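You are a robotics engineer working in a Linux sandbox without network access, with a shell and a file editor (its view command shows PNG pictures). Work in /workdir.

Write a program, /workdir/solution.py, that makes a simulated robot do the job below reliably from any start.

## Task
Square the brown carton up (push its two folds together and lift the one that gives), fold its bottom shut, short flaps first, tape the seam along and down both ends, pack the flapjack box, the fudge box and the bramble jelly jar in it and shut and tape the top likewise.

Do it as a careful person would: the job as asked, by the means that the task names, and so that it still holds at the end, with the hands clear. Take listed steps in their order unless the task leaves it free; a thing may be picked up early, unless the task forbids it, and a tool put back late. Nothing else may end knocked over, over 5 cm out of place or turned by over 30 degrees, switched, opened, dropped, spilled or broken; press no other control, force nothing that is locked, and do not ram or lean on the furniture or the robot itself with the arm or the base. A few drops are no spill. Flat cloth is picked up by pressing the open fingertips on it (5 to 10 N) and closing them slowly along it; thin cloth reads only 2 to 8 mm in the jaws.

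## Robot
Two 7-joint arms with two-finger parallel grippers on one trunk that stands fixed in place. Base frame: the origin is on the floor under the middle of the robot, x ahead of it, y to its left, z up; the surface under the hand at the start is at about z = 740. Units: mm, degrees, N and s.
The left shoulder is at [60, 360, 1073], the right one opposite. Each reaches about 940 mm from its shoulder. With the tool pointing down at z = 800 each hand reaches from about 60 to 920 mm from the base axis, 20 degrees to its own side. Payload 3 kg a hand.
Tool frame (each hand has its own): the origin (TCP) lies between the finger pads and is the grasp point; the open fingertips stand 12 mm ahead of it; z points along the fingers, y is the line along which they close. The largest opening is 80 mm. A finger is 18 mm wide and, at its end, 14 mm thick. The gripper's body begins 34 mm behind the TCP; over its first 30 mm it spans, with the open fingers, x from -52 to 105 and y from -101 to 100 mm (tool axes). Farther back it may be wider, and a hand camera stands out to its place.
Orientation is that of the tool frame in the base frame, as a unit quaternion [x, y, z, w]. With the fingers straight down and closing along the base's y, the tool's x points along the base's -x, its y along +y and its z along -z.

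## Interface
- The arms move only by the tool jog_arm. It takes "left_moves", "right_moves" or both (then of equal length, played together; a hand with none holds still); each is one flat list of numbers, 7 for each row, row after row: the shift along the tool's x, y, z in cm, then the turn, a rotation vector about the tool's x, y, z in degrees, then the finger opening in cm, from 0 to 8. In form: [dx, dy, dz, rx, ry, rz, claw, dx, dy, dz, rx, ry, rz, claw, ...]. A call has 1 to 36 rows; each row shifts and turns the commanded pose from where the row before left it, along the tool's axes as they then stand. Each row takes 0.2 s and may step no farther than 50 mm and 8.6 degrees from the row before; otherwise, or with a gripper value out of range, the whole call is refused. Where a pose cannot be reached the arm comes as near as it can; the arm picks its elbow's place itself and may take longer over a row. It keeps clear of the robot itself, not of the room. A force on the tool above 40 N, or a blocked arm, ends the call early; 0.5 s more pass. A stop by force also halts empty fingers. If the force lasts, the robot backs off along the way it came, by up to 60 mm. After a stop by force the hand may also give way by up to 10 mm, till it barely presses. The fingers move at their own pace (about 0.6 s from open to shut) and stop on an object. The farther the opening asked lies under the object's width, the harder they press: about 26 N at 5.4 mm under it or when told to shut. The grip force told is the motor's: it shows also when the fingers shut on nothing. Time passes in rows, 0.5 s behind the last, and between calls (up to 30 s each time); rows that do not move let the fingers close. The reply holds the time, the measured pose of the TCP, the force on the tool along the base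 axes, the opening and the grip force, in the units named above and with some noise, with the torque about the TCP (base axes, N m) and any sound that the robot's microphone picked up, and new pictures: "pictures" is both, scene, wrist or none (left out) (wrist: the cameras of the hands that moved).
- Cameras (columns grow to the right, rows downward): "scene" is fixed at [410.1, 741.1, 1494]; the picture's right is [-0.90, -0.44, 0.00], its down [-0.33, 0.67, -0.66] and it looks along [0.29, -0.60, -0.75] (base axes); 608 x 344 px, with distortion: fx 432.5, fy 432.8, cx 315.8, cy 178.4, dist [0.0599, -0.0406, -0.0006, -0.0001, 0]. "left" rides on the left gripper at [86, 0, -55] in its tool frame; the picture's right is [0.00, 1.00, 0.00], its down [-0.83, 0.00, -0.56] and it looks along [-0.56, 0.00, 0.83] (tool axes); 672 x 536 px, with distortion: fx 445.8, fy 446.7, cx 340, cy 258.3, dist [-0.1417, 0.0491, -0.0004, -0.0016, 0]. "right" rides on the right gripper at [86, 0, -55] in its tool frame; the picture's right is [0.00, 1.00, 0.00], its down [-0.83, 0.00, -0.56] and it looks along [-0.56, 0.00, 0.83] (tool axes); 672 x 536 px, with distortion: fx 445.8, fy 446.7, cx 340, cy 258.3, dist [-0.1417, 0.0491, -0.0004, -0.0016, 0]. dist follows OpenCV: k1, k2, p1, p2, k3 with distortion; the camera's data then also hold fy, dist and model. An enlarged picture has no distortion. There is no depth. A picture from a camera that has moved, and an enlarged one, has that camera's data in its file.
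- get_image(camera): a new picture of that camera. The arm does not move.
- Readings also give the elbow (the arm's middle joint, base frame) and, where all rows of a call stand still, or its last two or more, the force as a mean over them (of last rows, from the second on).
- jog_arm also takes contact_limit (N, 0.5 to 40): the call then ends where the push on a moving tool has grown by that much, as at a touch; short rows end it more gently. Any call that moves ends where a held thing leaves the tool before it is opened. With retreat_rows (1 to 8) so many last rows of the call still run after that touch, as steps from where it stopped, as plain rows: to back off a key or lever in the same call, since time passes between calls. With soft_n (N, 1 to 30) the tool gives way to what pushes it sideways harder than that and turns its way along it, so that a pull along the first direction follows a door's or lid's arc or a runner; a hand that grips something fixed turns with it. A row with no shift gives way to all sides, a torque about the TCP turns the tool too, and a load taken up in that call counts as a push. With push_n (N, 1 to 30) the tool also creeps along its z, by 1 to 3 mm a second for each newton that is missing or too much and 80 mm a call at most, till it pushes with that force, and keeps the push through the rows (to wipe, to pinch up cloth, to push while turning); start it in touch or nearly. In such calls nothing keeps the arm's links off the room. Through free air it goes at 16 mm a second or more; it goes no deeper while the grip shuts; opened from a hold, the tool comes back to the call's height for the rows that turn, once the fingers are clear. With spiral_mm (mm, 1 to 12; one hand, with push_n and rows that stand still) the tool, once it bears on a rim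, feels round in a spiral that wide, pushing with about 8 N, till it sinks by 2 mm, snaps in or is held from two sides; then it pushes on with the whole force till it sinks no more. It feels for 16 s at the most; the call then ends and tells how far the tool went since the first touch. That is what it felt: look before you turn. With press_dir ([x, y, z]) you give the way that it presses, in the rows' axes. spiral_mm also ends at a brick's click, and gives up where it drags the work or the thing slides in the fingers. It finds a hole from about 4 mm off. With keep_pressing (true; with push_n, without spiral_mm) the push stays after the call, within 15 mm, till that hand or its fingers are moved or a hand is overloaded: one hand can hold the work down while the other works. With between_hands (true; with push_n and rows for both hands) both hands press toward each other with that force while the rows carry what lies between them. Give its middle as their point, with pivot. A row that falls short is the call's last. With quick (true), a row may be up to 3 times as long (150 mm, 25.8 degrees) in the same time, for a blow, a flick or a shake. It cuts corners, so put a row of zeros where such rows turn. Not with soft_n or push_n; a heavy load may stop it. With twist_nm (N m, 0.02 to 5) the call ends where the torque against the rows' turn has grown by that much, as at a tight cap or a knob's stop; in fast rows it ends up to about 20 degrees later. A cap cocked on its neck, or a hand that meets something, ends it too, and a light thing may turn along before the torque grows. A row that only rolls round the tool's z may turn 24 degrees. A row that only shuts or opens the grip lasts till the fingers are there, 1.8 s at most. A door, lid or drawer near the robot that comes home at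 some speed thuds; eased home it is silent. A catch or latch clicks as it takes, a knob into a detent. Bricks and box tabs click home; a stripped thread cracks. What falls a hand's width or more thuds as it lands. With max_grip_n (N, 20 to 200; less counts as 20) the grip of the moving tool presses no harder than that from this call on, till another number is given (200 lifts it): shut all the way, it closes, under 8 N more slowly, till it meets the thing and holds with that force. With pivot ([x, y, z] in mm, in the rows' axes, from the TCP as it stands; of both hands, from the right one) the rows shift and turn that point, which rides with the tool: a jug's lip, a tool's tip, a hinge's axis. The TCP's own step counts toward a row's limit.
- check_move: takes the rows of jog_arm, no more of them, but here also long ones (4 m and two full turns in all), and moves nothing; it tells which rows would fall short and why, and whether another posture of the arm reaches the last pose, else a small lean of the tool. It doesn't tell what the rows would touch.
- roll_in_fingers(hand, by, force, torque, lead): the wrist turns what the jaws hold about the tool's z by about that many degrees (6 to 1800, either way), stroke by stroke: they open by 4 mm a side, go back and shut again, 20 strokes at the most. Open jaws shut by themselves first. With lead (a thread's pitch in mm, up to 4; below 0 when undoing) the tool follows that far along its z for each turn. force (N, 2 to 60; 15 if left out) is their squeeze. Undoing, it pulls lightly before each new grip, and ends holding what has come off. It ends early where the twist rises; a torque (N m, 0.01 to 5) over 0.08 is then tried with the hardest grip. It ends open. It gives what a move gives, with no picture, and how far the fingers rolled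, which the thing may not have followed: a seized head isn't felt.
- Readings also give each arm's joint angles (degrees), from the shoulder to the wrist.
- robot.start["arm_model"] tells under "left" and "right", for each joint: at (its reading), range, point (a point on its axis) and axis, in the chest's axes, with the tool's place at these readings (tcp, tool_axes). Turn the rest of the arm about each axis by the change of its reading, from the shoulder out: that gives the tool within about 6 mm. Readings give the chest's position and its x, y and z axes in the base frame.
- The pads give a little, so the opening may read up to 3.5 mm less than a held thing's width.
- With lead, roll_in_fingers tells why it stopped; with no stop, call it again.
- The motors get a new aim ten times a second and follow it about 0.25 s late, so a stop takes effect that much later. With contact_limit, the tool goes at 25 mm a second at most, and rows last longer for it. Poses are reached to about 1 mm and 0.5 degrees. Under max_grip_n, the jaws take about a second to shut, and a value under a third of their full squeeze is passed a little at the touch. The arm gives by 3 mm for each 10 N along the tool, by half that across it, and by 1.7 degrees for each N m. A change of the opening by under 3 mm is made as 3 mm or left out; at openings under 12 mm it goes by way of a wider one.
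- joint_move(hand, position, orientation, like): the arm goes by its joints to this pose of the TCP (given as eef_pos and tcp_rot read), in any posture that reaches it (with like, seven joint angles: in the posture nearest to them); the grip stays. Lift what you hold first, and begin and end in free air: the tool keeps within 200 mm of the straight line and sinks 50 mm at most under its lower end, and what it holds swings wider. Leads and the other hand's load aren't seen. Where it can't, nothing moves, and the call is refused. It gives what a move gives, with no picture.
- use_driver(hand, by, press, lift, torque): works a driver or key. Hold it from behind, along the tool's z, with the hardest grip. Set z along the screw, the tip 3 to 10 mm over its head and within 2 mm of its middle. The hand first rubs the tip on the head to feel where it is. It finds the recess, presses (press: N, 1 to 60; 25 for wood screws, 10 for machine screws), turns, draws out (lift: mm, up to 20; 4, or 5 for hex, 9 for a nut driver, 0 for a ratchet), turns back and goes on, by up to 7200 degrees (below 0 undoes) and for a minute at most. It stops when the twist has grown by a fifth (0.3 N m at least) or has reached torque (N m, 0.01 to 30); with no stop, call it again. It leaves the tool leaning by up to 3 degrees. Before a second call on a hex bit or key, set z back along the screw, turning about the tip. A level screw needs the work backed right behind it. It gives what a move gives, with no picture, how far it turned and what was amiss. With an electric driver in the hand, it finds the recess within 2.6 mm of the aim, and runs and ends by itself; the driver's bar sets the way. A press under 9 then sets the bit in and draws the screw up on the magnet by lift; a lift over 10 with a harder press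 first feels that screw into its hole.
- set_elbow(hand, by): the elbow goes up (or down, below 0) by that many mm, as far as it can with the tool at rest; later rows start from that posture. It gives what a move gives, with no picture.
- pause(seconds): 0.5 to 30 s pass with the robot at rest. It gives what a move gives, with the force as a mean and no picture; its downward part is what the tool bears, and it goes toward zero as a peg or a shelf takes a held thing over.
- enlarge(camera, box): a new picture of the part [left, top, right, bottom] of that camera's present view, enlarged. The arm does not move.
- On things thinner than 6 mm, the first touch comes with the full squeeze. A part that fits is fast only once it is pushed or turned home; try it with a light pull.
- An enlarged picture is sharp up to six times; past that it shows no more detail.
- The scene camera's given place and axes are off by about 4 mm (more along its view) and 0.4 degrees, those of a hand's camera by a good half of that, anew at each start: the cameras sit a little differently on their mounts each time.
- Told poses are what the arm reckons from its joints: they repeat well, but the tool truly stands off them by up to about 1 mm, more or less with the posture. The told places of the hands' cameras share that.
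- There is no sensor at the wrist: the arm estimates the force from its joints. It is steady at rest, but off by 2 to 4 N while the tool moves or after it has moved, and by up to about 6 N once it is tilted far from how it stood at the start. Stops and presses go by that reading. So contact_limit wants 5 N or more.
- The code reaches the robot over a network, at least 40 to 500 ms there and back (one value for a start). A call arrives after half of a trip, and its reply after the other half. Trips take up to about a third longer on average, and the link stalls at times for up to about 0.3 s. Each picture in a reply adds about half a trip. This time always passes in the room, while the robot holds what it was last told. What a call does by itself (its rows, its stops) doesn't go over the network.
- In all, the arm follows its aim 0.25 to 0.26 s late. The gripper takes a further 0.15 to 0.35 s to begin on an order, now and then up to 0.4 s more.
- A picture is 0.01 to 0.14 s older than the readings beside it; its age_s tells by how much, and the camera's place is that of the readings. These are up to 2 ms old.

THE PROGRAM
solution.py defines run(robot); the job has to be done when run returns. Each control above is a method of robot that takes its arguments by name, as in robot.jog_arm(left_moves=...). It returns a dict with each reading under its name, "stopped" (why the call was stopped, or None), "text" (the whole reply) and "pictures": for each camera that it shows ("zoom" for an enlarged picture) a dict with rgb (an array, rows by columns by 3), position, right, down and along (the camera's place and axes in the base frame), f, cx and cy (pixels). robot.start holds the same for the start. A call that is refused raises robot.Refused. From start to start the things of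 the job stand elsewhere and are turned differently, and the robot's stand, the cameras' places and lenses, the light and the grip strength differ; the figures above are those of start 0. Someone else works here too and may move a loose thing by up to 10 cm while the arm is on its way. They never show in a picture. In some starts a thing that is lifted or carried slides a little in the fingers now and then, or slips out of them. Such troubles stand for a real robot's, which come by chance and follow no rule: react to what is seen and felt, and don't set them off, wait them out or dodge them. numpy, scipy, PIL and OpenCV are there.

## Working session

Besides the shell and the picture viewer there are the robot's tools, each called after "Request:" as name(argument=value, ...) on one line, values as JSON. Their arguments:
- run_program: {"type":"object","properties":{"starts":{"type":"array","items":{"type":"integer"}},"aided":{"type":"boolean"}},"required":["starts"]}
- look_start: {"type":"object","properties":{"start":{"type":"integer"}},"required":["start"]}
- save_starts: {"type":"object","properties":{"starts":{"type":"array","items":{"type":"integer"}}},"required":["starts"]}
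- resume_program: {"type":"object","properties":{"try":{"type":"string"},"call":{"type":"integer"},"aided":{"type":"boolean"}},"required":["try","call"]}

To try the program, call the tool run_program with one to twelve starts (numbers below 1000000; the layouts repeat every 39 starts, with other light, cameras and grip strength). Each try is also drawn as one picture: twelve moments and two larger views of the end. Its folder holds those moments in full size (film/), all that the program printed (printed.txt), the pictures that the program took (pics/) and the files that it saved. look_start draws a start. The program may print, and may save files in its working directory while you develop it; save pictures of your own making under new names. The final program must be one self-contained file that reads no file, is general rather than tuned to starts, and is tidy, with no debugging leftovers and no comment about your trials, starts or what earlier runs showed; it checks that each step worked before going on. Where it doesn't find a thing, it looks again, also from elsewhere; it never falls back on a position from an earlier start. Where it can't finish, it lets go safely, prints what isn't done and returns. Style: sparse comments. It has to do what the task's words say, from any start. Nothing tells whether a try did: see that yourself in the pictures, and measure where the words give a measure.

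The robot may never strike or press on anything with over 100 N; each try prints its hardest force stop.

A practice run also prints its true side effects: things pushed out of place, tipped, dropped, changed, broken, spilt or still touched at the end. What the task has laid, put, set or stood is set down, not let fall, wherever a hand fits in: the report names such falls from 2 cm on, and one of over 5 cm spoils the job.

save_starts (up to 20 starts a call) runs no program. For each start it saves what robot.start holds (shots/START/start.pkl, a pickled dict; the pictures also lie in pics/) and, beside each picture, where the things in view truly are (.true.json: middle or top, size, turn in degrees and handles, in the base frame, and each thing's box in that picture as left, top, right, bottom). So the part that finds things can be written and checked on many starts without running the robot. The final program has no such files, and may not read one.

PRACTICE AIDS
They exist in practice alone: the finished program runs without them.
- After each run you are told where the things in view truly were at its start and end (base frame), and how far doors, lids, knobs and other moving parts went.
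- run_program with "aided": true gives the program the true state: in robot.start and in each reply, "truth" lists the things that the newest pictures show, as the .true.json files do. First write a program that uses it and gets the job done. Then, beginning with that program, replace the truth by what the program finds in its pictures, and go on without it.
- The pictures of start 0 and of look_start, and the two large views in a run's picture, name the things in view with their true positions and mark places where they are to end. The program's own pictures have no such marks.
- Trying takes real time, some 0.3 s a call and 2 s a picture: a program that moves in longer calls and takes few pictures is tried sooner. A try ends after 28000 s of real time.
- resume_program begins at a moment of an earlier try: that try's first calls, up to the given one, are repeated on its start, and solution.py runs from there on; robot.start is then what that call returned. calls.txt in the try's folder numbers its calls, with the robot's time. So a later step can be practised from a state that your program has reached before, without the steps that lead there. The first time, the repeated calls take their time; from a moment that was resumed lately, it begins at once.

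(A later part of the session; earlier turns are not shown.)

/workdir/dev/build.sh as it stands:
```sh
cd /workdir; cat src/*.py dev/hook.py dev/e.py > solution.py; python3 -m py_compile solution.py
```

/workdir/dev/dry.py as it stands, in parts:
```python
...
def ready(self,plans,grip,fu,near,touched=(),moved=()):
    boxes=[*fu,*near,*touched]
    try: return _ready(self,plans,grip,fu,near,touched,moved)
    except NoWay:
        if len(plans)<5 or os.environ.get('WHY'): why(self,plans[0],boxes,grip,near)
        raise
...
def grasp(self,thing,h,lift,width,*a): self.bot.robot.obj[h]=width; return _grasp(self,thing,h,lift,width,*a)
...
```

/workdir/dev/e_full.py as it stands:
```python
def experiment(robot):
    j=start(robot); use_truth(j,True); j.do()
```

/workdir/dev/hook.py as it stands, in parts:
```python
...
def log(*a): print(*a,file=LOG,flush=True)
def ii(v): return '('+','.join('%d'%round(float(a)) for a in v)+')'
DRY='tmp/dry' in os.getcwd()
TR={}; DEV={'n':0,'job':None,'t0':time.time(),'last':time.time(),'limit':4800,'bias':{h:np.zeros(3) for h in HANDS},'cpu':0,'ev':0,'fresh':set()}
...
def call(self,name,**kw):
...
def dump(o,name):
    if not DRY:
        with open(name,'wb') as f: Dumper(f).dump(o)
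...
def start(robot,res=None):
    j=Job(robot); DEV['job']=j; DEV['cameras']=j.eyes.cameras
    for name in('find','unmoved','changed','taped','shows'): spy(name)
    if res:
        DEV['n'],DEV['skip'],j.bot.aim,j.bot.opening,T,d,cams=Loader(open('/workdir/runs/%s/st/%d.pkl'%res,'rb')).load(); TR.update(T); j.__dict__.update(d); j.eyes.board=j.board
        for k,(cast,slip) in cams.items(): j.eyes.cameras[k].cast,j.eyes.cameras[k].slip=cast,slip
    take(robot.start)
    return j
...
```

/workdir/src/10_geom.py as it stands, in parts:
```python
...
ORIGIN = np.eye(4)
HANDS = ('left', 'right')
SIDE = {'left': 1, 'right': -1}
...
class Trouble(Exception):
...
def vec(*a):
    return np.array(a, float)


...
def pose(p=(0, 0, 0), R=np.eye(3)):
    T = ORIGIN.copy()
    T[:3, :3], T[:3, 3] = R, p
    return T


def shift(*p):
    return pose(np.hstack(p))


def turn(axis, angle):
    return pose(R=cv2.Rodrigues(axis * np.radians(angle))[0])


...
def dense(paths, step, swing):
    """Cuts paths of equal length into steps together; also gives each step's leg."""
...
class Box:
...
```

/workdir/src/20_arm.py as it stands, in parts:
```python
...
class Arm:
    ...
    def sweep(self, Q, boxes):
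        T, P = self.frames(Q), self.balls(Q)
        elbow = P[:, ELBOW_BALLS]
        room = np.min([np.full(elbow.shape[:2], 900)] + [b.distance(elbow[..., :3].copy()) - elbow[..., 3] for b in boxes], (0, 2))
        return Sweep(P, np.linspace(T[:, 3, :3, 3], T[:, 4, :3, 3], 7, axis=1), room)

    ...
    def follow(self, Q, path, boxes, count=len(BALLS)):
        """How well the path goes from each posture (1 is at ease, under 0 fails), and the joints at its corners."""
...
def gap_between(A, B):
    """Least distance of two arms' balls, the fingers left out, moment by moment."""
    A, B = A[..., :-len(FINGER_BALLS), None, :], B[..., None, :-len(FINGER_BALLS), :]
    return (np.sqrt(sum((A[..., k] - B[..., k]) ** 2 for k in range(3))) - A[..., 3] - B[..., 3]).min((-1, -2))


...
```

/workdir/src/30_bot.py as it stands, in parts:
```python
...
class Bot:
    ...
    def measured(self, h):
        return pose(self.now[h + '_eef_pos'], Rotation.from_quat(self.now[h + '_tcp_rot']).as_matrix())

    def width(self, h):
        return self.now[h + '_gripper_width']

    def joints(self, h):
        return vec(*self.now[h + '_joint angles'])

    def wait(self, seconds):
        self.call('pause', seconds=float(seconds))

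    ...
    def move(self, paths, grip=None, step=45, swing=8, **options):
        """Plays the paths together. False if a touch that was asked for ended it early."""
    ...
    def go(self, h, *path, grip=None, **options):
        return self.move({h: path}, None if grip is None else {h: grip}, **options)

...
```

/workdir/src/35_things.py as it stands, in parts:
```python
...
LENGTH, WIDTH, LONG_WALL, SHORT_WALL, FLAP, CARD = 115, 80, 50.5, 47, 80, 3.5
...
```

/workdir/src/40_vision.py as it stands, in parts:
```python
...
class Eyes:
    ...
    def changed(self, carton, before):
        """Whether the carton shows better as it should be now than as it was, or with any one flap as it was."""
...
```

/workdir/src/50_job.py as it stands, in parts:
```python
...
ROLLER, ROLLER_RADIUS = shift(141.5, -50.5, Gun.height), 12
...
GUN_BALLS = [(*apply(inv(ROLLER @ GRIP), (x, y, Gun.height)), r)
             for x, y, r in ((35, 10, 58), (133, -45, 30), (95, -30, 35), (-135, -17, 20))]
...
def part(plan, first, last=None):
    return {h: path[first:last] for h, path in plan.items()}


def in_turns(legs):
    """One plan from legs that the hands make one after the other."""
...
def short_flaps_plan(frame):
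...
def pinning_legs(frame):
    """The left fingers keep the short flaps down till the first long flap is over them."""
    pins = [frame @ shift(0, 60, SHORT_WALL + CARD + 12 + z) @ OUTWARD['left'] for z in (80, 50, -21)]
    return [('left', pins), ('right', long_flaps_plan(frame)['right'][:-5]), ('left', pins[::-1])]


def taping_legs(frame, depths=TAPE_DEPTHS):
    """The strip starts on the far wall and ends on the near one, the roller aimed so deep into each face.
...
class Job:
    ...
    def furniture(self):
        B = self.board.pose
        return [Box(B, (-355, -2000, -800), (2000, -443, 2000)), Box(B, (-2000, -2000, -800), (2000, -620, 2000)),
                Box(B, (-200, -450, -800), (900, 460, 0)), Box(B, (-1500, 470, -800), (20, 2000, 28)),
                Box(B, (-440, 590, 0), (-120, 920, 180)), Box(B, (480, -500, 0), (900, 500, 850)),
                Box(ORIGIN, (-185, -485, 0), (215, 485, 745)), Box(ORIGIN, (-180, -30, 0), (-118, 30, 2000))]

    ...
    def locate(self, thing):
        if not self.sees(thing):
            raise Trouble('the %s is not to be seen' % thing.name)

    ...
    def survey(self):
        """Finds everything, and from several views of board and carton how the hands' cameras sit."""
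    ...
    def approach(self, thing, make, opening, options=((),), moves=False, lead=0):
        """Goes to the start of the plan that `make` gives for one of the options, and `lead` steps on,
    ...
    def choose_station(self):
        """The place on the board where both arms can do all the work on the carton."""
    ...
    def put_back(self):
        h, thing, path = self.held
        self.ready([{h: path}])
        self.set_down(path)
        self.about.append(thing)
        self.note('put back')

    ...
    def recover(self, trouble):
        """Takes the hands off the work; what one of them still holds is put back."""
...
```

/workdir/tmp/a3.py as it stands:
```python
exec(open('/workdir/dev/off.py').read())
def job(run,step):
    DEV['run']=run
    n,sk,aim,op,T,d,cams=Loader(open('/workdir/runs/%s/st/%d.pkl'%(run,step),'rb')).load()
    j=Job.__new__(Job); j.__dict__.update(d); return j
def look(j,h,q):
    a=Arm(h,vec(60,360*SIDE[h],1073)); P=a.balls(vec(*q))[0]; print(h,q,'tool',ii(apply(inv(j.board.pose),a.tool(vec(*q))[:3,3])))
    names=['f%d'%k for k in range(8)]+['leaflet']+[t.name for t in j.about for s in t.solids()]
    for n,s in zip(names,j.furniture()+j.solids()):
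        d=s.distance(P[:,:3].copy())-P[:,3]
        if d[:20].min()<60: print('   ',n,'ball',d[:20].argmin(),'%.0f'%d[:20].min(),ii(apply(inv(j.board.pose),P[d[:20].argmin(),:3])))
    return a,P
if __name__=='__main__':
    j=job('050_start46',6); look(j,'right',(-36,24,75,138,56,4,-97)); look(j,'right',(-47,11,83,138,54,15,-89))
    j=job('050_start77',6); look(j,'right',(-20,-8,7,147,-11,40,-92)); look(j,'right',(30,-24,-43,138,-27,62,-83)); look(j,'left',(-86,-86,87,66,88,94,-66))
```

```bash
cd /workdir; cat > tmp/a6.py <<'E'
exec(open('/workdir/tmp/a3.py').read().split("if __name__")[0])
A={h:Arm(h,vec(60,360*SIDE[h],1073)) for h in HANDS}
j=job('050_start46',6); plan=in_turns(pinning_legs(j.carton.frame)); tr={}
for h,q in (('left',(-34,18,70,117,-19,59,-62)),('right',(-51,-41,68,131,31,74,-74))):
    s,t=A[h].follow(vec(*q)[None],plan[h],j.furniture()); tr[h]=A[h].sweep(t[0],j.furniture()); print(h,s)
for q,r,g,f in zip(t[0],tr['right'].room,gap_between(tr['left'].balls,tr['right'].balls),np.linalg.norm(tr['left'].forearm[:,:,None]-tr['right'].forearm[:,None],axis=-1).min((1,2))): print(ii(q),'%d gap %d ff %d'%(r,g,f))
s,t=A['right'].follow(vec(-61,-31,87,136,31,56,-68)[None],plan['right'][5:],[Box(ORIGIN,(0,0,0),(1,1,1))]); print([ii(q) for q in t[0]]); print(ii(A['right'].sweep(t[0],j.furniture()).room))
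E
python3 tmp/a6.py
```

```text
left [1.]
right [1.]
(-51,-41,68,131,31,74,-74) 91 gap 97 ff 287
(-51,-41,68,131,31,74,-74) 91 gap 97 ff 287
(-51,-41,68,131,31,74,-74) 91 gap 98 ff 296
(-51,-41,68,131,31,74,-74) 91 gap 119 ff 327
(-51,-41,68,131,31,74,-74) 91 gap 119 ff 327
(-59,-37,84,139,37,57,-74) 106 gap 97 ff 296
(-62,-37,87,136,37,58,-72) 108 gap 83 ff 278
(-60,-37,85,134,35,61,-71) 106 gap 79 ff 275
(-60,-37,84,132,35,63,-70) 105 gap 74 ff 268
(-61,-37,85,129,34,65,-69) 107 gap 67 ff 258
(-61,-36,86,127,35,65,-68) 110 gap 60 ff 250
(-61,-34,87,127,39,62,-69) 116 gap 46 ff 249
(-56,-27,83,131,49,52,-75) 134 gap 47 ff 271
(-53,-18,83,135,62,41,-86) 141 gap 48 ff 278
(-63,-10,96,135,69,33,-94) 101 gap 41 ff 272
(-77,-10,110,135,85,33,-108) 96 gap 42 ff 267
(-79,-14,112,134,89,35,-111) 117 gap 40 ff 261
(-82,-18,115,134,93,38,-113) 135 gap 36 ff 257
(-82,-18,115,134,93,38,-113) 135 gap 36 ff 257
(-82,-18,115,134,93,38,-113) 135 gap 37 ff 261
(-82,-18,115,134,93,38,-113) 135 gap 55 ff 269
['(-58,-31,83,140,31,55,-70)', '(-61,-31,87,137,31,55,-68)', '(-59,-31,85,135,30,58,-67)', '(-58,-31,84,132,29,61,-66)', '(-59,-31,85,129,29,63,-65)', '(-61,-31,87,127,30,63,-64)', '(-61,-28,88,127,34,59,-65)', '(-53,-21,82,132,43,48,-71)', '(-49,-12,81,136,55,36,-82)', '(-50,5,85,138,50,20,-83)', '(-46,20,83,139,50,8,-90)', '(-42,23,79,139,50,6,-91)', '(-38,26,76,139,49,2,-92)', '(-38,26,76,139,49,2,-92)', '(-38,26,76,139,49,2,-92)', '(-38,26,76,139,49,2,-92)']
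(125,127,124,123,124,127,135,157,106,18,-40,-41,-44,-44,-44,-44)
```

```bash
cd /workdir
cp dev/e.py dev/e_full.py; cat > dev/e.py <<'E'
def experiment(robot):
    j=start(robot); b=j.bot
    j.survey(); j.choose_station()
    n=int(os.getcwd().split('start')[-1])
    (gun_test if n%39==21 else swerve_test)(j,b)
def swerve_test(j,b):
    data=[]
    for z,name in ((FLAP,'bottom'),(CARD,'top')):
        frame=j.work@shift(0,0,LONG_WALL+z)
        for tag,plan,op in (('short',part(short_flaps_plan(frame),0,-5),0),('pin',in_turns(pinning_legs(frame)),60)):
            for per in ((2,36) if name=='bottom' else (3,)):
                try:
                    j.ready([plan],op)
                    poses,legs=dense(plan,20,8); last=0
                    for k in range(per,len(legs)+per-1,per):
                        seg={h:p[last+1:k+1] for h,p in poses.items() if np.abs(np.array(p[last:k+1])-p[last]).max()>1e-6}
                        last=min(k,len(legs)-1)
                        if not seg: continue
                        q0={h:b.joints(h) for h in HANDS}; T0=dict(b.aim)
                        try: b.move(seg)
                        finally: data.append((name+tag+str(per),q0,T0,seg,{h:b.joints(h) for h in HANDS},b.now['stopped'],b.now['time'])); pickle.dump(data,open('sw.pkl','wb'))
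                except Trouble as t: log('TROUBLE',t)
                j.recover(Trouble())
    if not DRY: log(b.robot.check_move(right_moves=[1,0,0,0,0,0,4]*3))
def gun_test(j,b):
    global GRIP
    out=[]
    def obs(tag):
        t=[v for k,v in TR.items() if 'gun' in k][0]
        p=b.call('get_image',camera='right')['pictures']['right']
        out.append((tag,p,b.measured('right'),t,b.width('right'),GRIP,j.eyes.cameras['right'].cast,j.eyes.cameras['right'].slip)); pickle.dump(out,open('gun.pkl','wb'))
        log(tag,t['centre'],t['yaw'],t['tilt'],'w',b.width('right'),b.now['right_grasp_force'],b.now['right_contact_force'],b.now['right_wrist_torque'])
    for x,z,tilt in ((-186,5,196),(-181,5,196),(-181,-.5,196),(-176,1,188)):
        GRIP=shift(x,33.5,z)@turn(Y,tilt); gun=j.gun; log('GRIP',x,z,tilt)
        j.locate(gun)
        path=j.approach(gun,lambda:{'right':[shift(0,0,z)@gun.pose@ROLLER@GRIP for z in (200,55,0,25,260)]},45,lead=1)['right']
        b.go('right',*path[1:3],grip=45,step=20); obs('open')
        j.grasp(gun,'right',path[3:4],22,GUN_BALLS); j.held='right',gun,[path[4],path[3],path[2]]; obs('25')
        b.wait(3); obs('25+3s'); b.go('right',path[4],step=25); obs('260')
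        if x==-186 or z<0:
            j.ready([in_turns(taping_legs(j.work@shift(0,0,LONG_WALL+FLAP)).values())],{'left':80}); obs('hanging')
        j.put_back()
E
sh dev/build.sh; sed -i 's/^        if len(plans)<5/        if len(plans)<5/' dev/dry.py; timeout 250 python3 dev/dry.py 0 | tail -12 | cut -c1-200 & timeout 250 python3 dev/dry.py 21 | tail -12 | cut -c1-200; wait; nproc
```

```text
    ready 0 [1.0] [('r', '(-17,-26,4,141,-2,74,-23)')]
    ready 0 [1.0] [('r', '(-25,-20,7,136,-6,68,-61)')]
    ready 0 [1.0] [('r',)]
12 13s survey 1.00 1.00 board err(0.0,0.0,0.0) flat err(0.0,0.0,0.0) l e(0,0,0) F(0,0,0) r e(0,0,0) F(0,0,0) | br(1,100,2) ba(0,-61,11) -135.0 0 lw=2
    station (-104,60,0) 42 0 0.13
    station (-104,40,0) 42 5 0.36
GRIP -186 5 196
    ready 0 [0.56] [('r',)]
    ready 0 [0.56] [('r',)]
Traceback (most recent call last):   File "<string>", line 1754, in run   File "<string>", line 1762, in experiment   File "<string>", line 1794, in gun_test   File "<string>", line 1789, in obs KeyEr
end call 19 real 6 s cpu 6

  ?? call 23 arm gap -40 bad 0 (24,14)
    ready 0 [0.33] [('l',), ('r',)]
  ?? call 27 arm gap -42 bad 0 (24,14)
  ?? call 28 arm gap -40 bad 0 (24,14)
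    ready 0 [1.0] [('r', '(-56,-42,73,127,34,75,-75)'), ('l', '(-31,14,63,117,-14,57,-68)')]
    ready 0 [1.0] [('r',), ('l',)]
    ready 0 [0.33] [('l', '(-65,81,101,148,-72,66,-190)'), ('r',)]
  ?? call 65 arm gap -17 bad 0 (24,15)
  ?? call 66 arm gap -14 bad 0 (24,15)
    ready 0 [0.51] [('r', '(128,18,-103,135,14,55,-57)'), ('l',)]
end call 83 real 7 s cpu 7

2
```

```bash
cd /workdir; python3 - <<'E'
import re
s=open('dev/e.py').read()
s=s.replace("""                except Trouble as t: log('TROUBLE',t)
                j.recover(Trouble())""","""                    b.move({h:p[::-1][1:] for h,p in plan.items()})
                except Trouble as t: log('TROUBLE',t); j.recover(t)""")
s=s.replace("b.now['right_wrist_torque']","b.now.get('right_wrist_torque')").replace("t['tilt'],'w'","t.get('tilt'),'w'")
open('dev/e.py','w').write(s)
E
sh dev/build.sh; timeout 250 python3 dev/dry.py 38 | tail -8 | cut -c1-200 & timeout 250 python3 dev/dry.py 21 | tail -5 | cut -c1-200; wait
```

```text
    ready 0 [0.6] [('r',)]
99 119s down l e(0,0,0) F(0,0,0) r e(0,0,0) F(0,0,0) | br(1,100,2) ba(0,-61,11) -135.0 0 lw=2
102 123s put back l e(0,0,0) F(0,0,0) r e(0,0,0) F(0,0,0) | br(1,100,2) ba(0,-61,11) -135.0 0 lw=2
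end call 102 real 9 s cpu 9

    ready 0 [0.13] [('l',), ('r',)]
  ?? call 51 arm gap 6 bad 0 (17,14)
  ?? call 53 arm gap 7 bad 0 (17,14)
    ready 0 [0.33] [('l',), ('r',)]
    ready 0 [0.22] [('r',), ('l',)]
  ?? call 71 arm gap 10 bad 0 (17,14)
end call 77 real 10 s cpu 10
```

Request:
run_program(starts=[60,77,46,39,70], aided=true)

```text
start 60: the program ran to its end; ended at 173 s after 102 calls; force stops 0; side effects: none; picture: runs/051_start60/film.png
truly, at the start (base frame, mm): brown carton middle [618.0, -349.0, 754.0], turned -135.0 degrees; flapjack box middle [808.0, -90.0, 767.0], turned 134.0 degrees; brown carton inside top [587.0, -317.0, 835.0], turned -135.0 degrees; fudge box middle [670.0, -126.0, 770.0], turned -71.0 degrees; bramble jelly jar middle [782.0, -305.0, 783.0], turned 130.0 degrees; brown carton back bottom flap middle [440.0, -397.0, 763.0], turned to 0.0 degrees (shut 90.0, open 0.0); brown carton back wall middle [504.0, -462.0, 763.0], turned to 178.0 degrees (shut 90.0, open 0.0); packing board middle [547.0, -419.0, 746.0], turned -135.0 degrees; brown carton back top flap middle [569.0, -527.0, 763.0], turned to 0.0 degrees (shut 90.0, open 0.0); brown carton front bottom flap middle [554.0, -284.0, 754.0], turned to 0.0 degrees (shut 90.0, open 0.0); blue tape gun middle [334.0, -635.0, 781.0], turned -40.0 degrees; brown carton left bottom flap middle [581.0, -262.0, 760.0], turned to 0.0 degrees (shut 90.0, open 0.0); brown carton left wall middle [643.0, -324.0, 760.0], turned to 2.0 degrees (shut 90.0, open 0.0); brown carton front top flap middle [682.0, -414.0, 754.0], turned to 0.0 degrees (shut 90.0, open 0.0); brown carton left top flap middle [704.0, -387.0, 760.0], turned to 0.0 degrees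 (shut 90.0, open 0.0)
truly, at the end (base frame, mm): brown carton middle [618.0, -349.0, 754.0], turned -135.0 degrees; flapjack box middle [808.0, -90.0, 767.0], turned 135.0 degrees; brown carton inside top [587.0, -317.0, 835.0], turned -135.0 degrees; fudge box middle [670.0, -126.0, 770.0], turned -71.0 degrees; bramble jelly jar middle [782.0, -305.0, 783.0], turned 130.0 degrees; blue tape gun middle [339.0, -633.0, 781.0], turned -40.0 degrees; brown carton back bottom flap middle [440.0, -397.0, 763.0], turned to 0.0 degrees (shut 90.0, open 0.0); brown carton right bottom flap middle [418.0, -424.0, 757.0], turned to -0.0 degrees (shut 90.0, open 0.0); brown carton front bottom flap middle [554.0, -284.0, 754.0], turned to 0.0 degrees (shut 90.0, open 0.0); brown carton left bottom flap middle [581.0, -262.0, 760.0], turned to 0.0 degrees (shut 90.0, open 0.0); brown carton back wall middle [504.0, -462.0, 763.0], turned to 178.0 degrees (shut 90.0, open 0.0); packing board middle [547.0, -419.0, 746.0], turned -135.0 degrees; brown carton right wall middle [479.0, -486.0, 757.0], turned to 2.0 degrees (shut 90.0, open 0.0); brown carton left wall middle [643.0, -324.0, 760.0], turned to 2.0 degrees (shut 90.0, open 0.0); brown carton back top flap middle [569.0, -527.0, 763.0], turned to 0.0 degrees (shut 90.0, open 0.0); brown carton right top flap middle [541.0, -548.0, 757.0], turned to -0.0 degrees (shut 90.0, open 0.0)
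truly, parts that move: brown carton back bottom flap turns from 90 (shut) to 0 (open) degrees: 0 at the start, 0 to 0 on the way, 0 at the end; brown carton back wall turns from 90 (shut) to 0 (open) degrees: 178 at the start, 178 to 178 on the way, 178 at the end; brown carton back top flap turns from 90 (shut) to 0 (open) degrees: 0 at the start, 0 to 0 on the way, 0 at the end; brown carton front bottom flap turns from 90 (shut) to 0 (open) degrees: 0 at the start, 0 to 0 on the way, 0 at the end; brown carton left bottom flap turns from 90 (shut) to 0 (open) degrees: 0 at the start, 0 to 0 on the way, 0 at the end; brown carton left wall turns from 90 (shut) to 0 (open) degrees: 2 at the start, 2 to 2 on the way, 2 at the end; brown carton front top flap turns from 90 (shut) to 0 (open) degrees: 0 at the start, 0 to 0 on the way, 0 at the end; brown carton left top flap turns from 90 (shut) to 0 (open) degrees: 0 at the start, 0 to 0 on the way, 0 at the end

start 77: the program ran to its end; ended at 174 s after 78 calls; force stops 0; side effects: none; picture: runs/051_start77/film.png
truly, at the start (base frame, mm): brown carton middle [611.0, -340.0, 754.0], turned -135.0 degrees; flapjack box middle [840.0, -182.0, 772.0], turned -73.0 degrees; brown carton inside top [579.0, -308.0, 835.0], turned -135.0 degrees; fudge box middle [650.0, -142.0, 770.0], turned 151.0 degrees; bramble jelly jar middle [789.0, -316.0, 783.0], turned 132.0 degrees; brown carton back wall middle [497.0, -453.0, 763.0], turned to 178.0 degrees (shut 90.0, open 0.0); brown carton left bottom flap middle [574.0, -253.0, 760.0], turned to 0.0 degrees (shut 90.0, open 0.0); brown carton back top flap middle [561.0, -518.0, 763.0], turned to 0.0 degrees (shut 90.0, open 0.0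); brown carton front bottom flap middle [546.0, -275.0, 754.0], turned to 0.0 degrees (shut 90.0, open 0.0); brown carton back bottom flap middle [433.0, -388.0, 763.0], turned to 0.0 degrees (shut 90.0, open 0.0); packing board middle [540.0, -410.0, 746.0], turned -135.0 degrees; blue tape gun middle [327.0, -626.0, 781.0], turned -40.0 degrees; brown carton left wall middle [636.0, -315.0, 760.0], turned to 2.0 degrees (shut 90.0, open 0.0); brown carton front top flap middle [675.0, -405.0, 754.0], turned to 0.0 degrees (shut 90.0, open 0.0); brown carton left top flap middle [697.0, -378.0, 760.0], turned to 0.0 degrees (shut 90.0, open 0.0)
truly, at the end (base frame, mm): brown carton middle [611.0, -340.0, 754.0], turned -135.0 degrees; flapjack box middle [840.0, -182.0, 772.0], turned -73.0 degrees; brown carton inside top [579.0, -308.0, 835.0], turned -135.0 degrees; fudge box middle [650.0, -142.0, 770.0], turned 151.0 degrees; bramble jelly jar middle [789.0, -316.0, 783.0], turned 132.0 degrees; brown carton front bottom flap middle [546.0, -275.0, 754.0], turned to 0.0 degrees (shut 90.0, open 0.0); brown carton left bottom flap middle [574.0, -253.0, 760.0], turned to 0.0 degrees (shut 90.0, open 0.0); brown carton back wall middle [497.0, -453.0, 763.0], turned to 178.0 degrees (shut 90.0, open 0.0); brown carton back top flap middle [561.0, -518.0, 763.0], turned to 0.0 degrees (shut 90.0, open 0.0); brown carton back bottom flap middle [433.0, -388.0, 763.0], turned to 0.0 degrees (shut 90.0, open 0.0); brown carton left wall middle [636.0, -315.0, 760.0], turned to 2.0 degrees (shut 90.0, open 0.0); packing board middle [540.0, -410.0, 746.0], turned -135.0 degrees; blue tape gun middle [327.0, -626.0, 781.0], turned -40.0 degrees; brown carton left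 top flap middle [697.0, -378.0, 760.0], turned to 0.0 degrees (shut 90.0, open 0.0); brown carton front top flap middle [675.0, -405.0, 754.0], turned to 0.0 degrees (shut 90.0, open 0.0); carton leaflet middle [863.0, -555.0, 873.0], turned -124.0 degrees
truly, parts that move: brown carton back wall turns from 90 (shut) to 0 (open) degrees: 178 at the start, 178 to 178 on the way, 178 at the end; brown carton left bottom flap turns from 90 (shut) to 0 (open) degrees: 0 at the start, 0 to 0 on the way, 0 at the end; brown carton back top flap turns from 90 (shut) to 0 (open) degrees: 0 at the start, 0 to 0 on the way, 0 at the end; brown carton front bottom flap turns from 90 (shut) to 0 (open) degrees: 0 at the start, 0 to 0 on the way, 0 at the end; brown carton back bottom flap turns from 90 (shut) to 0 (open) degrees: 0 at the start, 0 to 0 on the way, 0 at the end; brown carton left wall turns from 90 (shut) to 0 (open) degrees: 2 at the start, 2 to 2 on the way, 2 at the end; brown carton front top flap turns from 90 (shut) to 0 (open) degrees: 0 at the start, 0 to 0 on the way, 0 at the end; brown carton left top flap turns from 90 (shut) to 0 (open) degrees: 0 at the start, 0 to 0 on the way, 0 at the end

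start 46: the program ran to its end; ended at 198 s after 78 calls; force stops 0; side effects: none; picture: runs/051_start46/film.png
truly, at the start (base frame, mm): brown carton middle [528.0, 66.0, 754.0], turned -85.0 degrees; flapjack box middle [540.0, 322.0, 772.0], turned -89.0 degrees; brown carton inside top [483.0, 62.0, 835.0], turned -85.0 degrees; fudge box middle [432.0, 341.0, 770.0], turned 152.0 degrees; bramble jelly jar middle [653.0, 454.0, 765.0], turned 2.0 degrees; brown carton back bottom flap middle [451.0, -101.0, 763.0], turned to 0.0 degrees (shut 90.0, open 0.0); mandarin middle [339.0, 779.0, 878.0], turned 160.0 degrees; brown carton back wall middle [542.0, -93.0, 763.0], turned to 178.0 degrees (shut 90.0, open 0.0); apple middle [348.0, 754.0, 827.0], turned -160.0 degrees; brown carton front bottom flap middle [437.0, 58.0, 754.0], turned to 0.0 degrees (shut 90.0, open 0.0); brown carton left bottom flap middle [437.0, 93.0, 760.0], turned to 0.0 degrees (shut 90.0, open 0.0); orange middle [280.0, 728.0, 832.0], turned -86.0 degrees; apple middle [274.0, 774.0, 891.0], turned -2.0 degrees; brown carton left wall middle [524.0, 101.0, 760.0], turned to 2.0 degrees (shut 90.0, open 0.0); packing board middle [570.0, -7.0, 746.0], turned -90.0 degrees; plum middle [311.0, 824.0, 880.0], turned -126.0 degrees
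truly, at the end (base frame, mm): brown carton middle [528.0, 66.0, 754.0], turned -85.0 degrees; flapjack box middle [540.0, 322.0, 772.0], turned -89.0 degrees; brown carton inside top [483.0, 62.0, 835.0], turned -85.0 degrees; fudge box middle [432.0, 341.0, 770.0], turned 152.0 degrees; bramble jelly jar middle [653.0, 454.0, 765.0], turned 2.0 degrees; brown carton left wall middle [524.0, 101.0, 760.0], turned to 2.0 degrees (shut 90.0, open 0.0); brown carton left top flap middle [611.0, 109.0, 760.0], turned to 0.0 degrees (shut 90.0, open 0.0); brown carton front top flap middle [619.0, 75.0, 754.0], turned to 0.0 degrees (shut 90.0, open 0.0); packing board middle [570.0, -7.0, 746.0], turned -90.0 degrees; brown carton left bottom flap middle [437.0, 93.0, 760.0], turned to 0.0 degrees (shut 90.0, open 0.0); brown carton front bottom flap middle [437.0, 58.0, 754.0], turned to 0.0 degrees (shut 90.0, open 0.0); brown carton right bottom flap middle [459.0, -136.0, 757.0], turned to -0.0 degrees (shut 90.0, open 0.0); brown carton back bottom flap middle [451.0, -101.0, 763.0], turned to 0.0 degrees (shut 90.0, open 0.0); brown carton back wall middle [542.0, -93.0, 763.0], turned to 178.0 degrees (shut 90.0, open 0.0); brown carton right wall middle [546.0, -128.0, 757.0], turned to 2.0 degrees (shut 90.0, open 0.0); brown carton back top flap middle [633.0, -85.0, 763.0], turned to 0.0 degrees (shut 90.0, open 0.0)
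truly, parts that move: brown carton back bottom flap turns from 90 (shut) to 0 (open) degrees: 0 at the start, 0 to 0 on the way, 0 at the end; brown carton back wall turns from 90 (shut) to 0 (open) degrees: 178 at the start, 178 to 178 on the way, 178 at the end; brown carton front bottom flap turns from 90 (shut) to 0 (open) degrees: 0 at the start, 0 to 0 on the way, 0 at the end; brown carton left bottom flap turns from 90 (shut) to 0 (open) degrees: 0 at the start, 0 to 0 on the way, 0 at the end; brown carton left wall turns from 90 (shut) to 0 (open) degrees: 2 at the start, 2 to 2 on the way, 2 at the end; brown carton left top flap turns from 90 (shut) to 0 (open) degrees: 0 at the start, 0 to 0 on the way, 0 at the end; brown carton front top flap turns from 90 (shut) to 0 (open) degrees: 0 at the start, 0 to 0 on the way, 0 at the end; brown carton back top flap turns from 90 (shut) to 0 (open) degrees: 0 at the start, 0 to 0 on the way, 0 at the end

start 39: the program ran to its end; ended at 181 s after 78 calls; force stops 0; side effects: none; picture: runs/051_start39/film.png
truly, at the start (base frame, mm): brown carton middle [575.0, 116.0, 754.0], turned -89.0 degrees; flapjack box middle [686.0, 405.0, 772.0], turned -178.0 degrees; brown carton inside top [530.0, 115.0, 835.0], turned -89.0 degrees; fudge box middle [464.0, 384.0, 770.0], turned -12.0 degrees; bramble jelly jar middle [476.0, 290.0, 783.0], turned -123.0 degrees; brown carton back bottom flap middle [486.0, -45.0, 763.0], turned to 0.0 degrees (shut 90.0, open 0.0); brown carton back wall middle [577.0, -44.0, 763.0], turned to 178.0 degrees (shut 90.0, open 0.0); brown carton left bottom flap middle [487.0, 150.0, 760.0], turned to 0.0 degrees (shut 90.0, open 0.0); brown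 carton front bottom flap middle [483.0, 115.0, 754.0], turned to 0.0 degrees (shut 90.0, open 0.0); packing board middle [576.0, 16.0, 746.0], turned -89.0 degrees; brown carton left wall middle [574.0, 151.0, 760.0], turned to 2.0 degrees (shut 90.0, open 0.0); brown carton back top flap middle [668.0, -43.0, 763.0], turned to 0.0 degrees (shut 90.0, open 0.0); blue tape gun middle [584.0, -287.0, 781.0], turned 6.0 degrees
truly, at the end (base frame, mm): brown carton middle [575.0, 116.0, 754.0], turned -89.0 degrees; flapjack box middle [686.0, 405.0, 772.0], turned -178.0 degrees; brown carton inside top [530.0, 115.0, 835.0], turned -89.0 degrees; fudge box middle [464.0, 384.0, 770.0], turned -12.0 degrees; bramble jelly jar middle [476.0, 290.0, 783.0], turned -123.0 degrees; brown carton left wall middle [574.0, 151.0, 760.0], turned to 2.0 degrees (shut 90.0, open 0.0); brown carton front bottom flap middle [483.0, 115.0, 754.0], turned to 0.0 degrees (shut 90.0, open 0.0); brown carton left bottom flap middle [487.0, 150.0, 760.0], turned to 0.0 degrees (shut 90.0, open 0.0); packing board middle [576.0, 16.0, 746.0], turned -89.0 degrees; brown carton front top flap middle [666.0, 117.0, 754.0], turned to 0.0 degrees (shut 90.0, open 0.0); brown carton back wall middle [577.0, -44.0, 763.0], turned to 178.0 degrees (shut 90.0, open 0.0); brown carton left top flap middle [662.0, 152.0, 760.0], turned to 0.0 degrees (shut 90.0, open 0.0); brown carton back bottom flap middle [486.0, -45.0, 763.0], turned to 0.0 degrees (shut 90.0, open 0.0); brown carton right bottom flap middle [490.0, -80.0, 757.0], turned to -0.0 degrees (shut 90.0, open 0.0); brown carton back top flap middle [668.0, -43.0, 763.0], turned to 0.0 degrees (shut 90.0, open 0.0); brown carton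 right wall middle [577.0, -79.0, 757.0], turned to 2.0 degrees (shut 90.0, open 0.0)
truly, parts that move: brown carton back bottom flap turns from 90 (shut) to 0 (open) degrees: 0 at the start, 0 to 0 on the way, 0 at the end; brown carton back wall turns from 90 (shut) to 0 (open) degrees: 178 at the start, 178 to 178 on the way, 178 at the end; brown carton left bottom flap turns from 90 (shut) to 0 (open) degrees: 0 at the start, 0 to 0 on the way, 0 at the end; brown carton front bottom flap turns from 90 (shut) to 0 (open) degrees: 0 at the start, 0 to 0 on the way, 0 at the end; brown carton left wall turns from 90 (shut) to 0 (open) degrees: 2 at the start, 2 to 2 on the way, 2 at the end; brown carton back top flap turns from 90 (shut) to 0 (open) degrees: 0 at the start, 0 to 0 on the way, 0 at the end; brown carton left top flap turns from 90 (shut) to 0 (open) degrees: 0 at the start, 0 to 0 on the way, 0 at the end; brown carton front top flap turns from 90 (shut) to 0 (open) degrees: 0 at the start, 0 to 0 on the way, 0 at the end

start 70: the program ran to its end; ended at 193 s after 78 calls; force stops 0; side effects: none; picture: runs/051_start70/film.png
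truly, at the start (base frame, mm): brown carton middle [606.0, -358.0, 754.0], turned -135.0 degrees; flapjack box middle [818.0, -169.0, 772.0], turned 65.0 degrees; brown carton inside top [575.0, -326.0, 835.0], turned -135.0 degrees; fudge box middle [717.0, -127.0, 770.0], turned 25.0 degrees; bramble jelly jar middle [867.0, -288.0, 783.0], turned -94.0 degrees; brown carton back bottom flap middle [429.0, -405.0, 763.0], turned to 0.0 degrees (shut 90.0, open 0.0); brown carton back wall middle [493.0, -470.0, 763.0], turned to 178.0 degrees (shut 90.0, open 0.0); packing board middle [535.0, -428.0, 746.0], turned -135.0 degrees; brown carton front bottom flap middle [542.0, -293.0, 754.0], turned to 0.0 degrees (shut 90.0, open 0.0); brown carton left bottom flap middle [570.0, -271.0, 760.0], turned to 0.0 degrees (shut 90.0, open 0.0); brown carton back top flap middle [557.0, -535.0, 763.0], turned to 0.0 degrees (shut 90.0, open 0.0); brown carton left wall middle [631.0, -333.0, 760.0], turned to 2.0 degrees (shut 90.0, open 0.0); brown carton front top flap middle [671.0, -422.0, 754.0], turned to 0.0 degrees (shut 90.0, open 0.0); blue tape gun middle [323.0, -644.0, 781.0], turned -40.0 degrees; brown carton left top flap middle [693.0, -395.0, 760.0], turned to 0.0 degrees (shut 90.0, open 0.0)
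truly, at the end (base frame, mm): brown carton middle [606.0, -358.0, 754.0], turned -135.0 degrees; flapjack box middle [818.0, -169.0, 772.0], turned 65.0 degrees; brown carton inside top [575.0, -326.0, 835.0], turned -135.0 degrees; fudge box middle [717.0, -127.0, 770.0], turned 25.0 degrees; bramble jelly jar middle [867.0, -288.0, 783.0], turned -94.0 degrees; brown carton left bottom flap middle [570.0, -271.0, 760.0], turned to 0.0 degrees (shut 90.0, open 0.0); brown carton front bottom flap middle [542.0, -293.0, 754.0], turned to 0.0 degrees (shut 90.0, open 0.0); brown carton back wall middle [493.0, -470.0, 763.0], turned to 178.0 degrees (shut 90.0, open 0.0); brown carton back top flap middle [557.0, -535.0, 763.0], turned to 0.0 degrees (shut 90.0, open 0.0); brown carton left wall middle [631.0, -333.0, 760.0], turned to 2.0 degrees (shut 90.0, open 0.0); packing board middle [535.0, -428.0, 746.0], turned -135.0 degrees; brown carton back bottom flap middle [429.0, -405.0, 763.0], turned to 0.0 degrees (shut 90.0, open 0.0); brown carton front top flap middle [671.0, -422.0, 754.0], turned to 0.0 degrees (shut 90.0, open 0.0); brown carton left top flap middle [693.0, -395.0, 760.0], turned to 0.0 degrees (shut 90.0, open 0.0); blue tape gun middle [323.0, -644.0, 781.0], turned -40.0 degrees; carton leaflet middle [902.0, -487.0, 873.0], turned -137.0 degrees
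truly, parts that move: brown carton back bottom flap turns from 90 (shut) to 0 (open) degrees: 0 at the start, 0 to 0 on the way, 0 at the end; brown carton back wall turns from 90 (shut) to 0 (open) degrees: 178 at the start, 178 to 178 on the way, 178 at the end; brown carton front bottom flap turns from 90 (shut) to 0 (open) degrees: 0 at the start, 0 to 0 on the way, 0 at the end; brown carton left bottom flap turns from 90 (shut) to 0 (open) degrees: 0 at the start, 0 to 0 on the way, 0 at the end; brown carton back top flap turns from 90 (shut) to 0 (open) degrees: 0 at the start, 0 to 0 on the way, 0 at the end; brown carton left wall turns from 90 (shut) to 0 (open) degrees: 2 at the start, 2 to 2 on the way, 2 at the end; brown carton front top flap turns from 90 (shut) to 0 (open) degrees: 0 at the start, 0 to 0 on the way, 0 at the end; brown carton left top flap turns from 90 (shut) to 0 (open) degrees: 0 at the start, 0 to 0 on the way, 0 at the end
```

```bash
cd /workdir; grep -v "ready\| e[0-9]* \|station" runs/051_start60/log.txt | cut -c1-150 | grep -v "^[0-9]* [0-9]*s "; tail -2 runs/051_start77/log.txt | cut -c1-600; grep -h "!" runs/051_start{77,46,39,70}/log.txt | cut -c1-170
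```

```text
GRIP -186 5 196
open [334.0, -635.0, 781.0] -40.0 0 w 45.1 0.0 [-1.4, 1.5, 0.9] [-0.26, -0.11, -0.04]
25 [335.0, -633.0, 802.0] -40.0 6 w 21.8 20.7 [-1.1, 1.3, -3.8] [0.05, 0.25, -0.07]
25+3s [335.0, -634.0, 802.0] -40.0 6 w 21.8 21.2 [-0.7, 1.1, -4.2] [-0.02, 0.32, -0.03]
260 [331.0, -631.0, 1024.0] -40.0 23 w 21.8 21.4 [-1.8, 0.0, -5.0] [0.12, 0.25, -0.16]
hanging [761.0, -316.0, 1153.0] 126.0 111 w 21.8 21.3 [0.7, 2.4, -3.4] [-0.12, 0.08, 0.11]
GRIP -181 5 196
open [336.0, -635.0, 781.0] -40.0 0 w 45.1 0.0 [-1.3, 1.0, -0.2] [-0.17, -0.06, -0.03]
25 [336.0, -633.0, 806.0] -40.0 1 w 21.8 21.1 [-0.7, 0.4, -4.1] [-0.13, 0.24, -0.09]
25+3s [337.0, -634.0, 806.0] -40.0 0 w 21.8 20.8 [-0.5, 0.1, -5.3] [0.08, 0.36, -0.08]
260 [336.0, -634.0, 1041.0] -40.0 1 w 21.8 21.0 [-0.6, 1.8, -5.8] [-0.1, 0.2, -0.12]
GRIP -181 -0.5 196
open [337.0, -634.0, 781.0] -40.0 0 w 45.1 0.0 [-1.1, 0.2, 0.6] [-0.06, -0.23, -0.19]
25 [338.0, -633.0, 800.0] -40.0 7 w 21.8 21.0 [-0.6, 0.9, -4.8] [-0.03, 0.19, 0.03]
25+3s [337.0, -633.0, 802.0] -40.0 7 w 21.8 20.4 [-0.5, 1.1, -4.8] [-0.05, 0.2, -0.01]
260 [337.0, -633.0, 1036.0] -40.0 7 w 21.8 21.2 [-1.6, 0.3, -5.4] [0.07, 0.18, -0.13]
hanging [759.0, -327.0, 1149.0] 157.0 97 w 21.8 21.2 [-2.0, 2.2, -2.7] [-0.25, 0.27, -0.29]
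GRIP -176 1 188
open [338.0, -634.0, 781.0] -40.0 0 w 45.1 0.0 [-1.8, 0.0, 0.2] [-0.08, -0.19, -0.12]
25 [339.0, -633.0, 806.0] -40.0 1 w 21.8 20.6 [-0.3, -0.2, -4.9] [0.04, 0.3, -0.11]
25+3s [339.0, -633.0, 806.0] -40.0 1 w 21.8 21.2 [-0.5, -0.1, -4.8] [0.08, 0.31, -0.13]
260 [338.0, -632.0, 1041.0] -40.0 1 w 21.8 21.3 [-1.0, 1.5, -3.5] [-0.22, 0.16, -0.12]
end call 102 real 322 s cpu 36
{'stopped': None, 'text': 'every row is in reach', 'every row is in reach': '', 'truth': [{'name': 'brown carton', 'centre': [611.0, -340.0, 754.0], 'size': [230.0, 101.0, 4.0], 'yaw': -135.0, 'tilt': 0, 'foot_top_z': [752.0, 755.0]}, {'name': 'flapjack box', 'centre': [840.0, -182.0, 772.0], 'size': [115.0, 50.0, 40.0], 'yaw': -73.0, 'tilt': 0, 'foot_top_z': [752.0, 792.0]}, {'name': 'brown carton inside', 'top': [579.0, -308.0, 835.0], 'size': [218.0, 148.0], 'yaw': -135.0}, {'name': 'fudge box', 'centre': [650.0, -142.0, 770.0], 'size': [85.0, 48.0, 36.0], 'yaw': 151.0, 'tilt': 0, 'foot_top
end call 77 real 246 s cpu 50
  ! 77 swerve right (71,25,-36,127,103,35,-124) (107,-18,-78,134,-27,59,-26) (132,14,-106,135,10,54,-54) other (-38,35,72,119,-41,56,-51)
```

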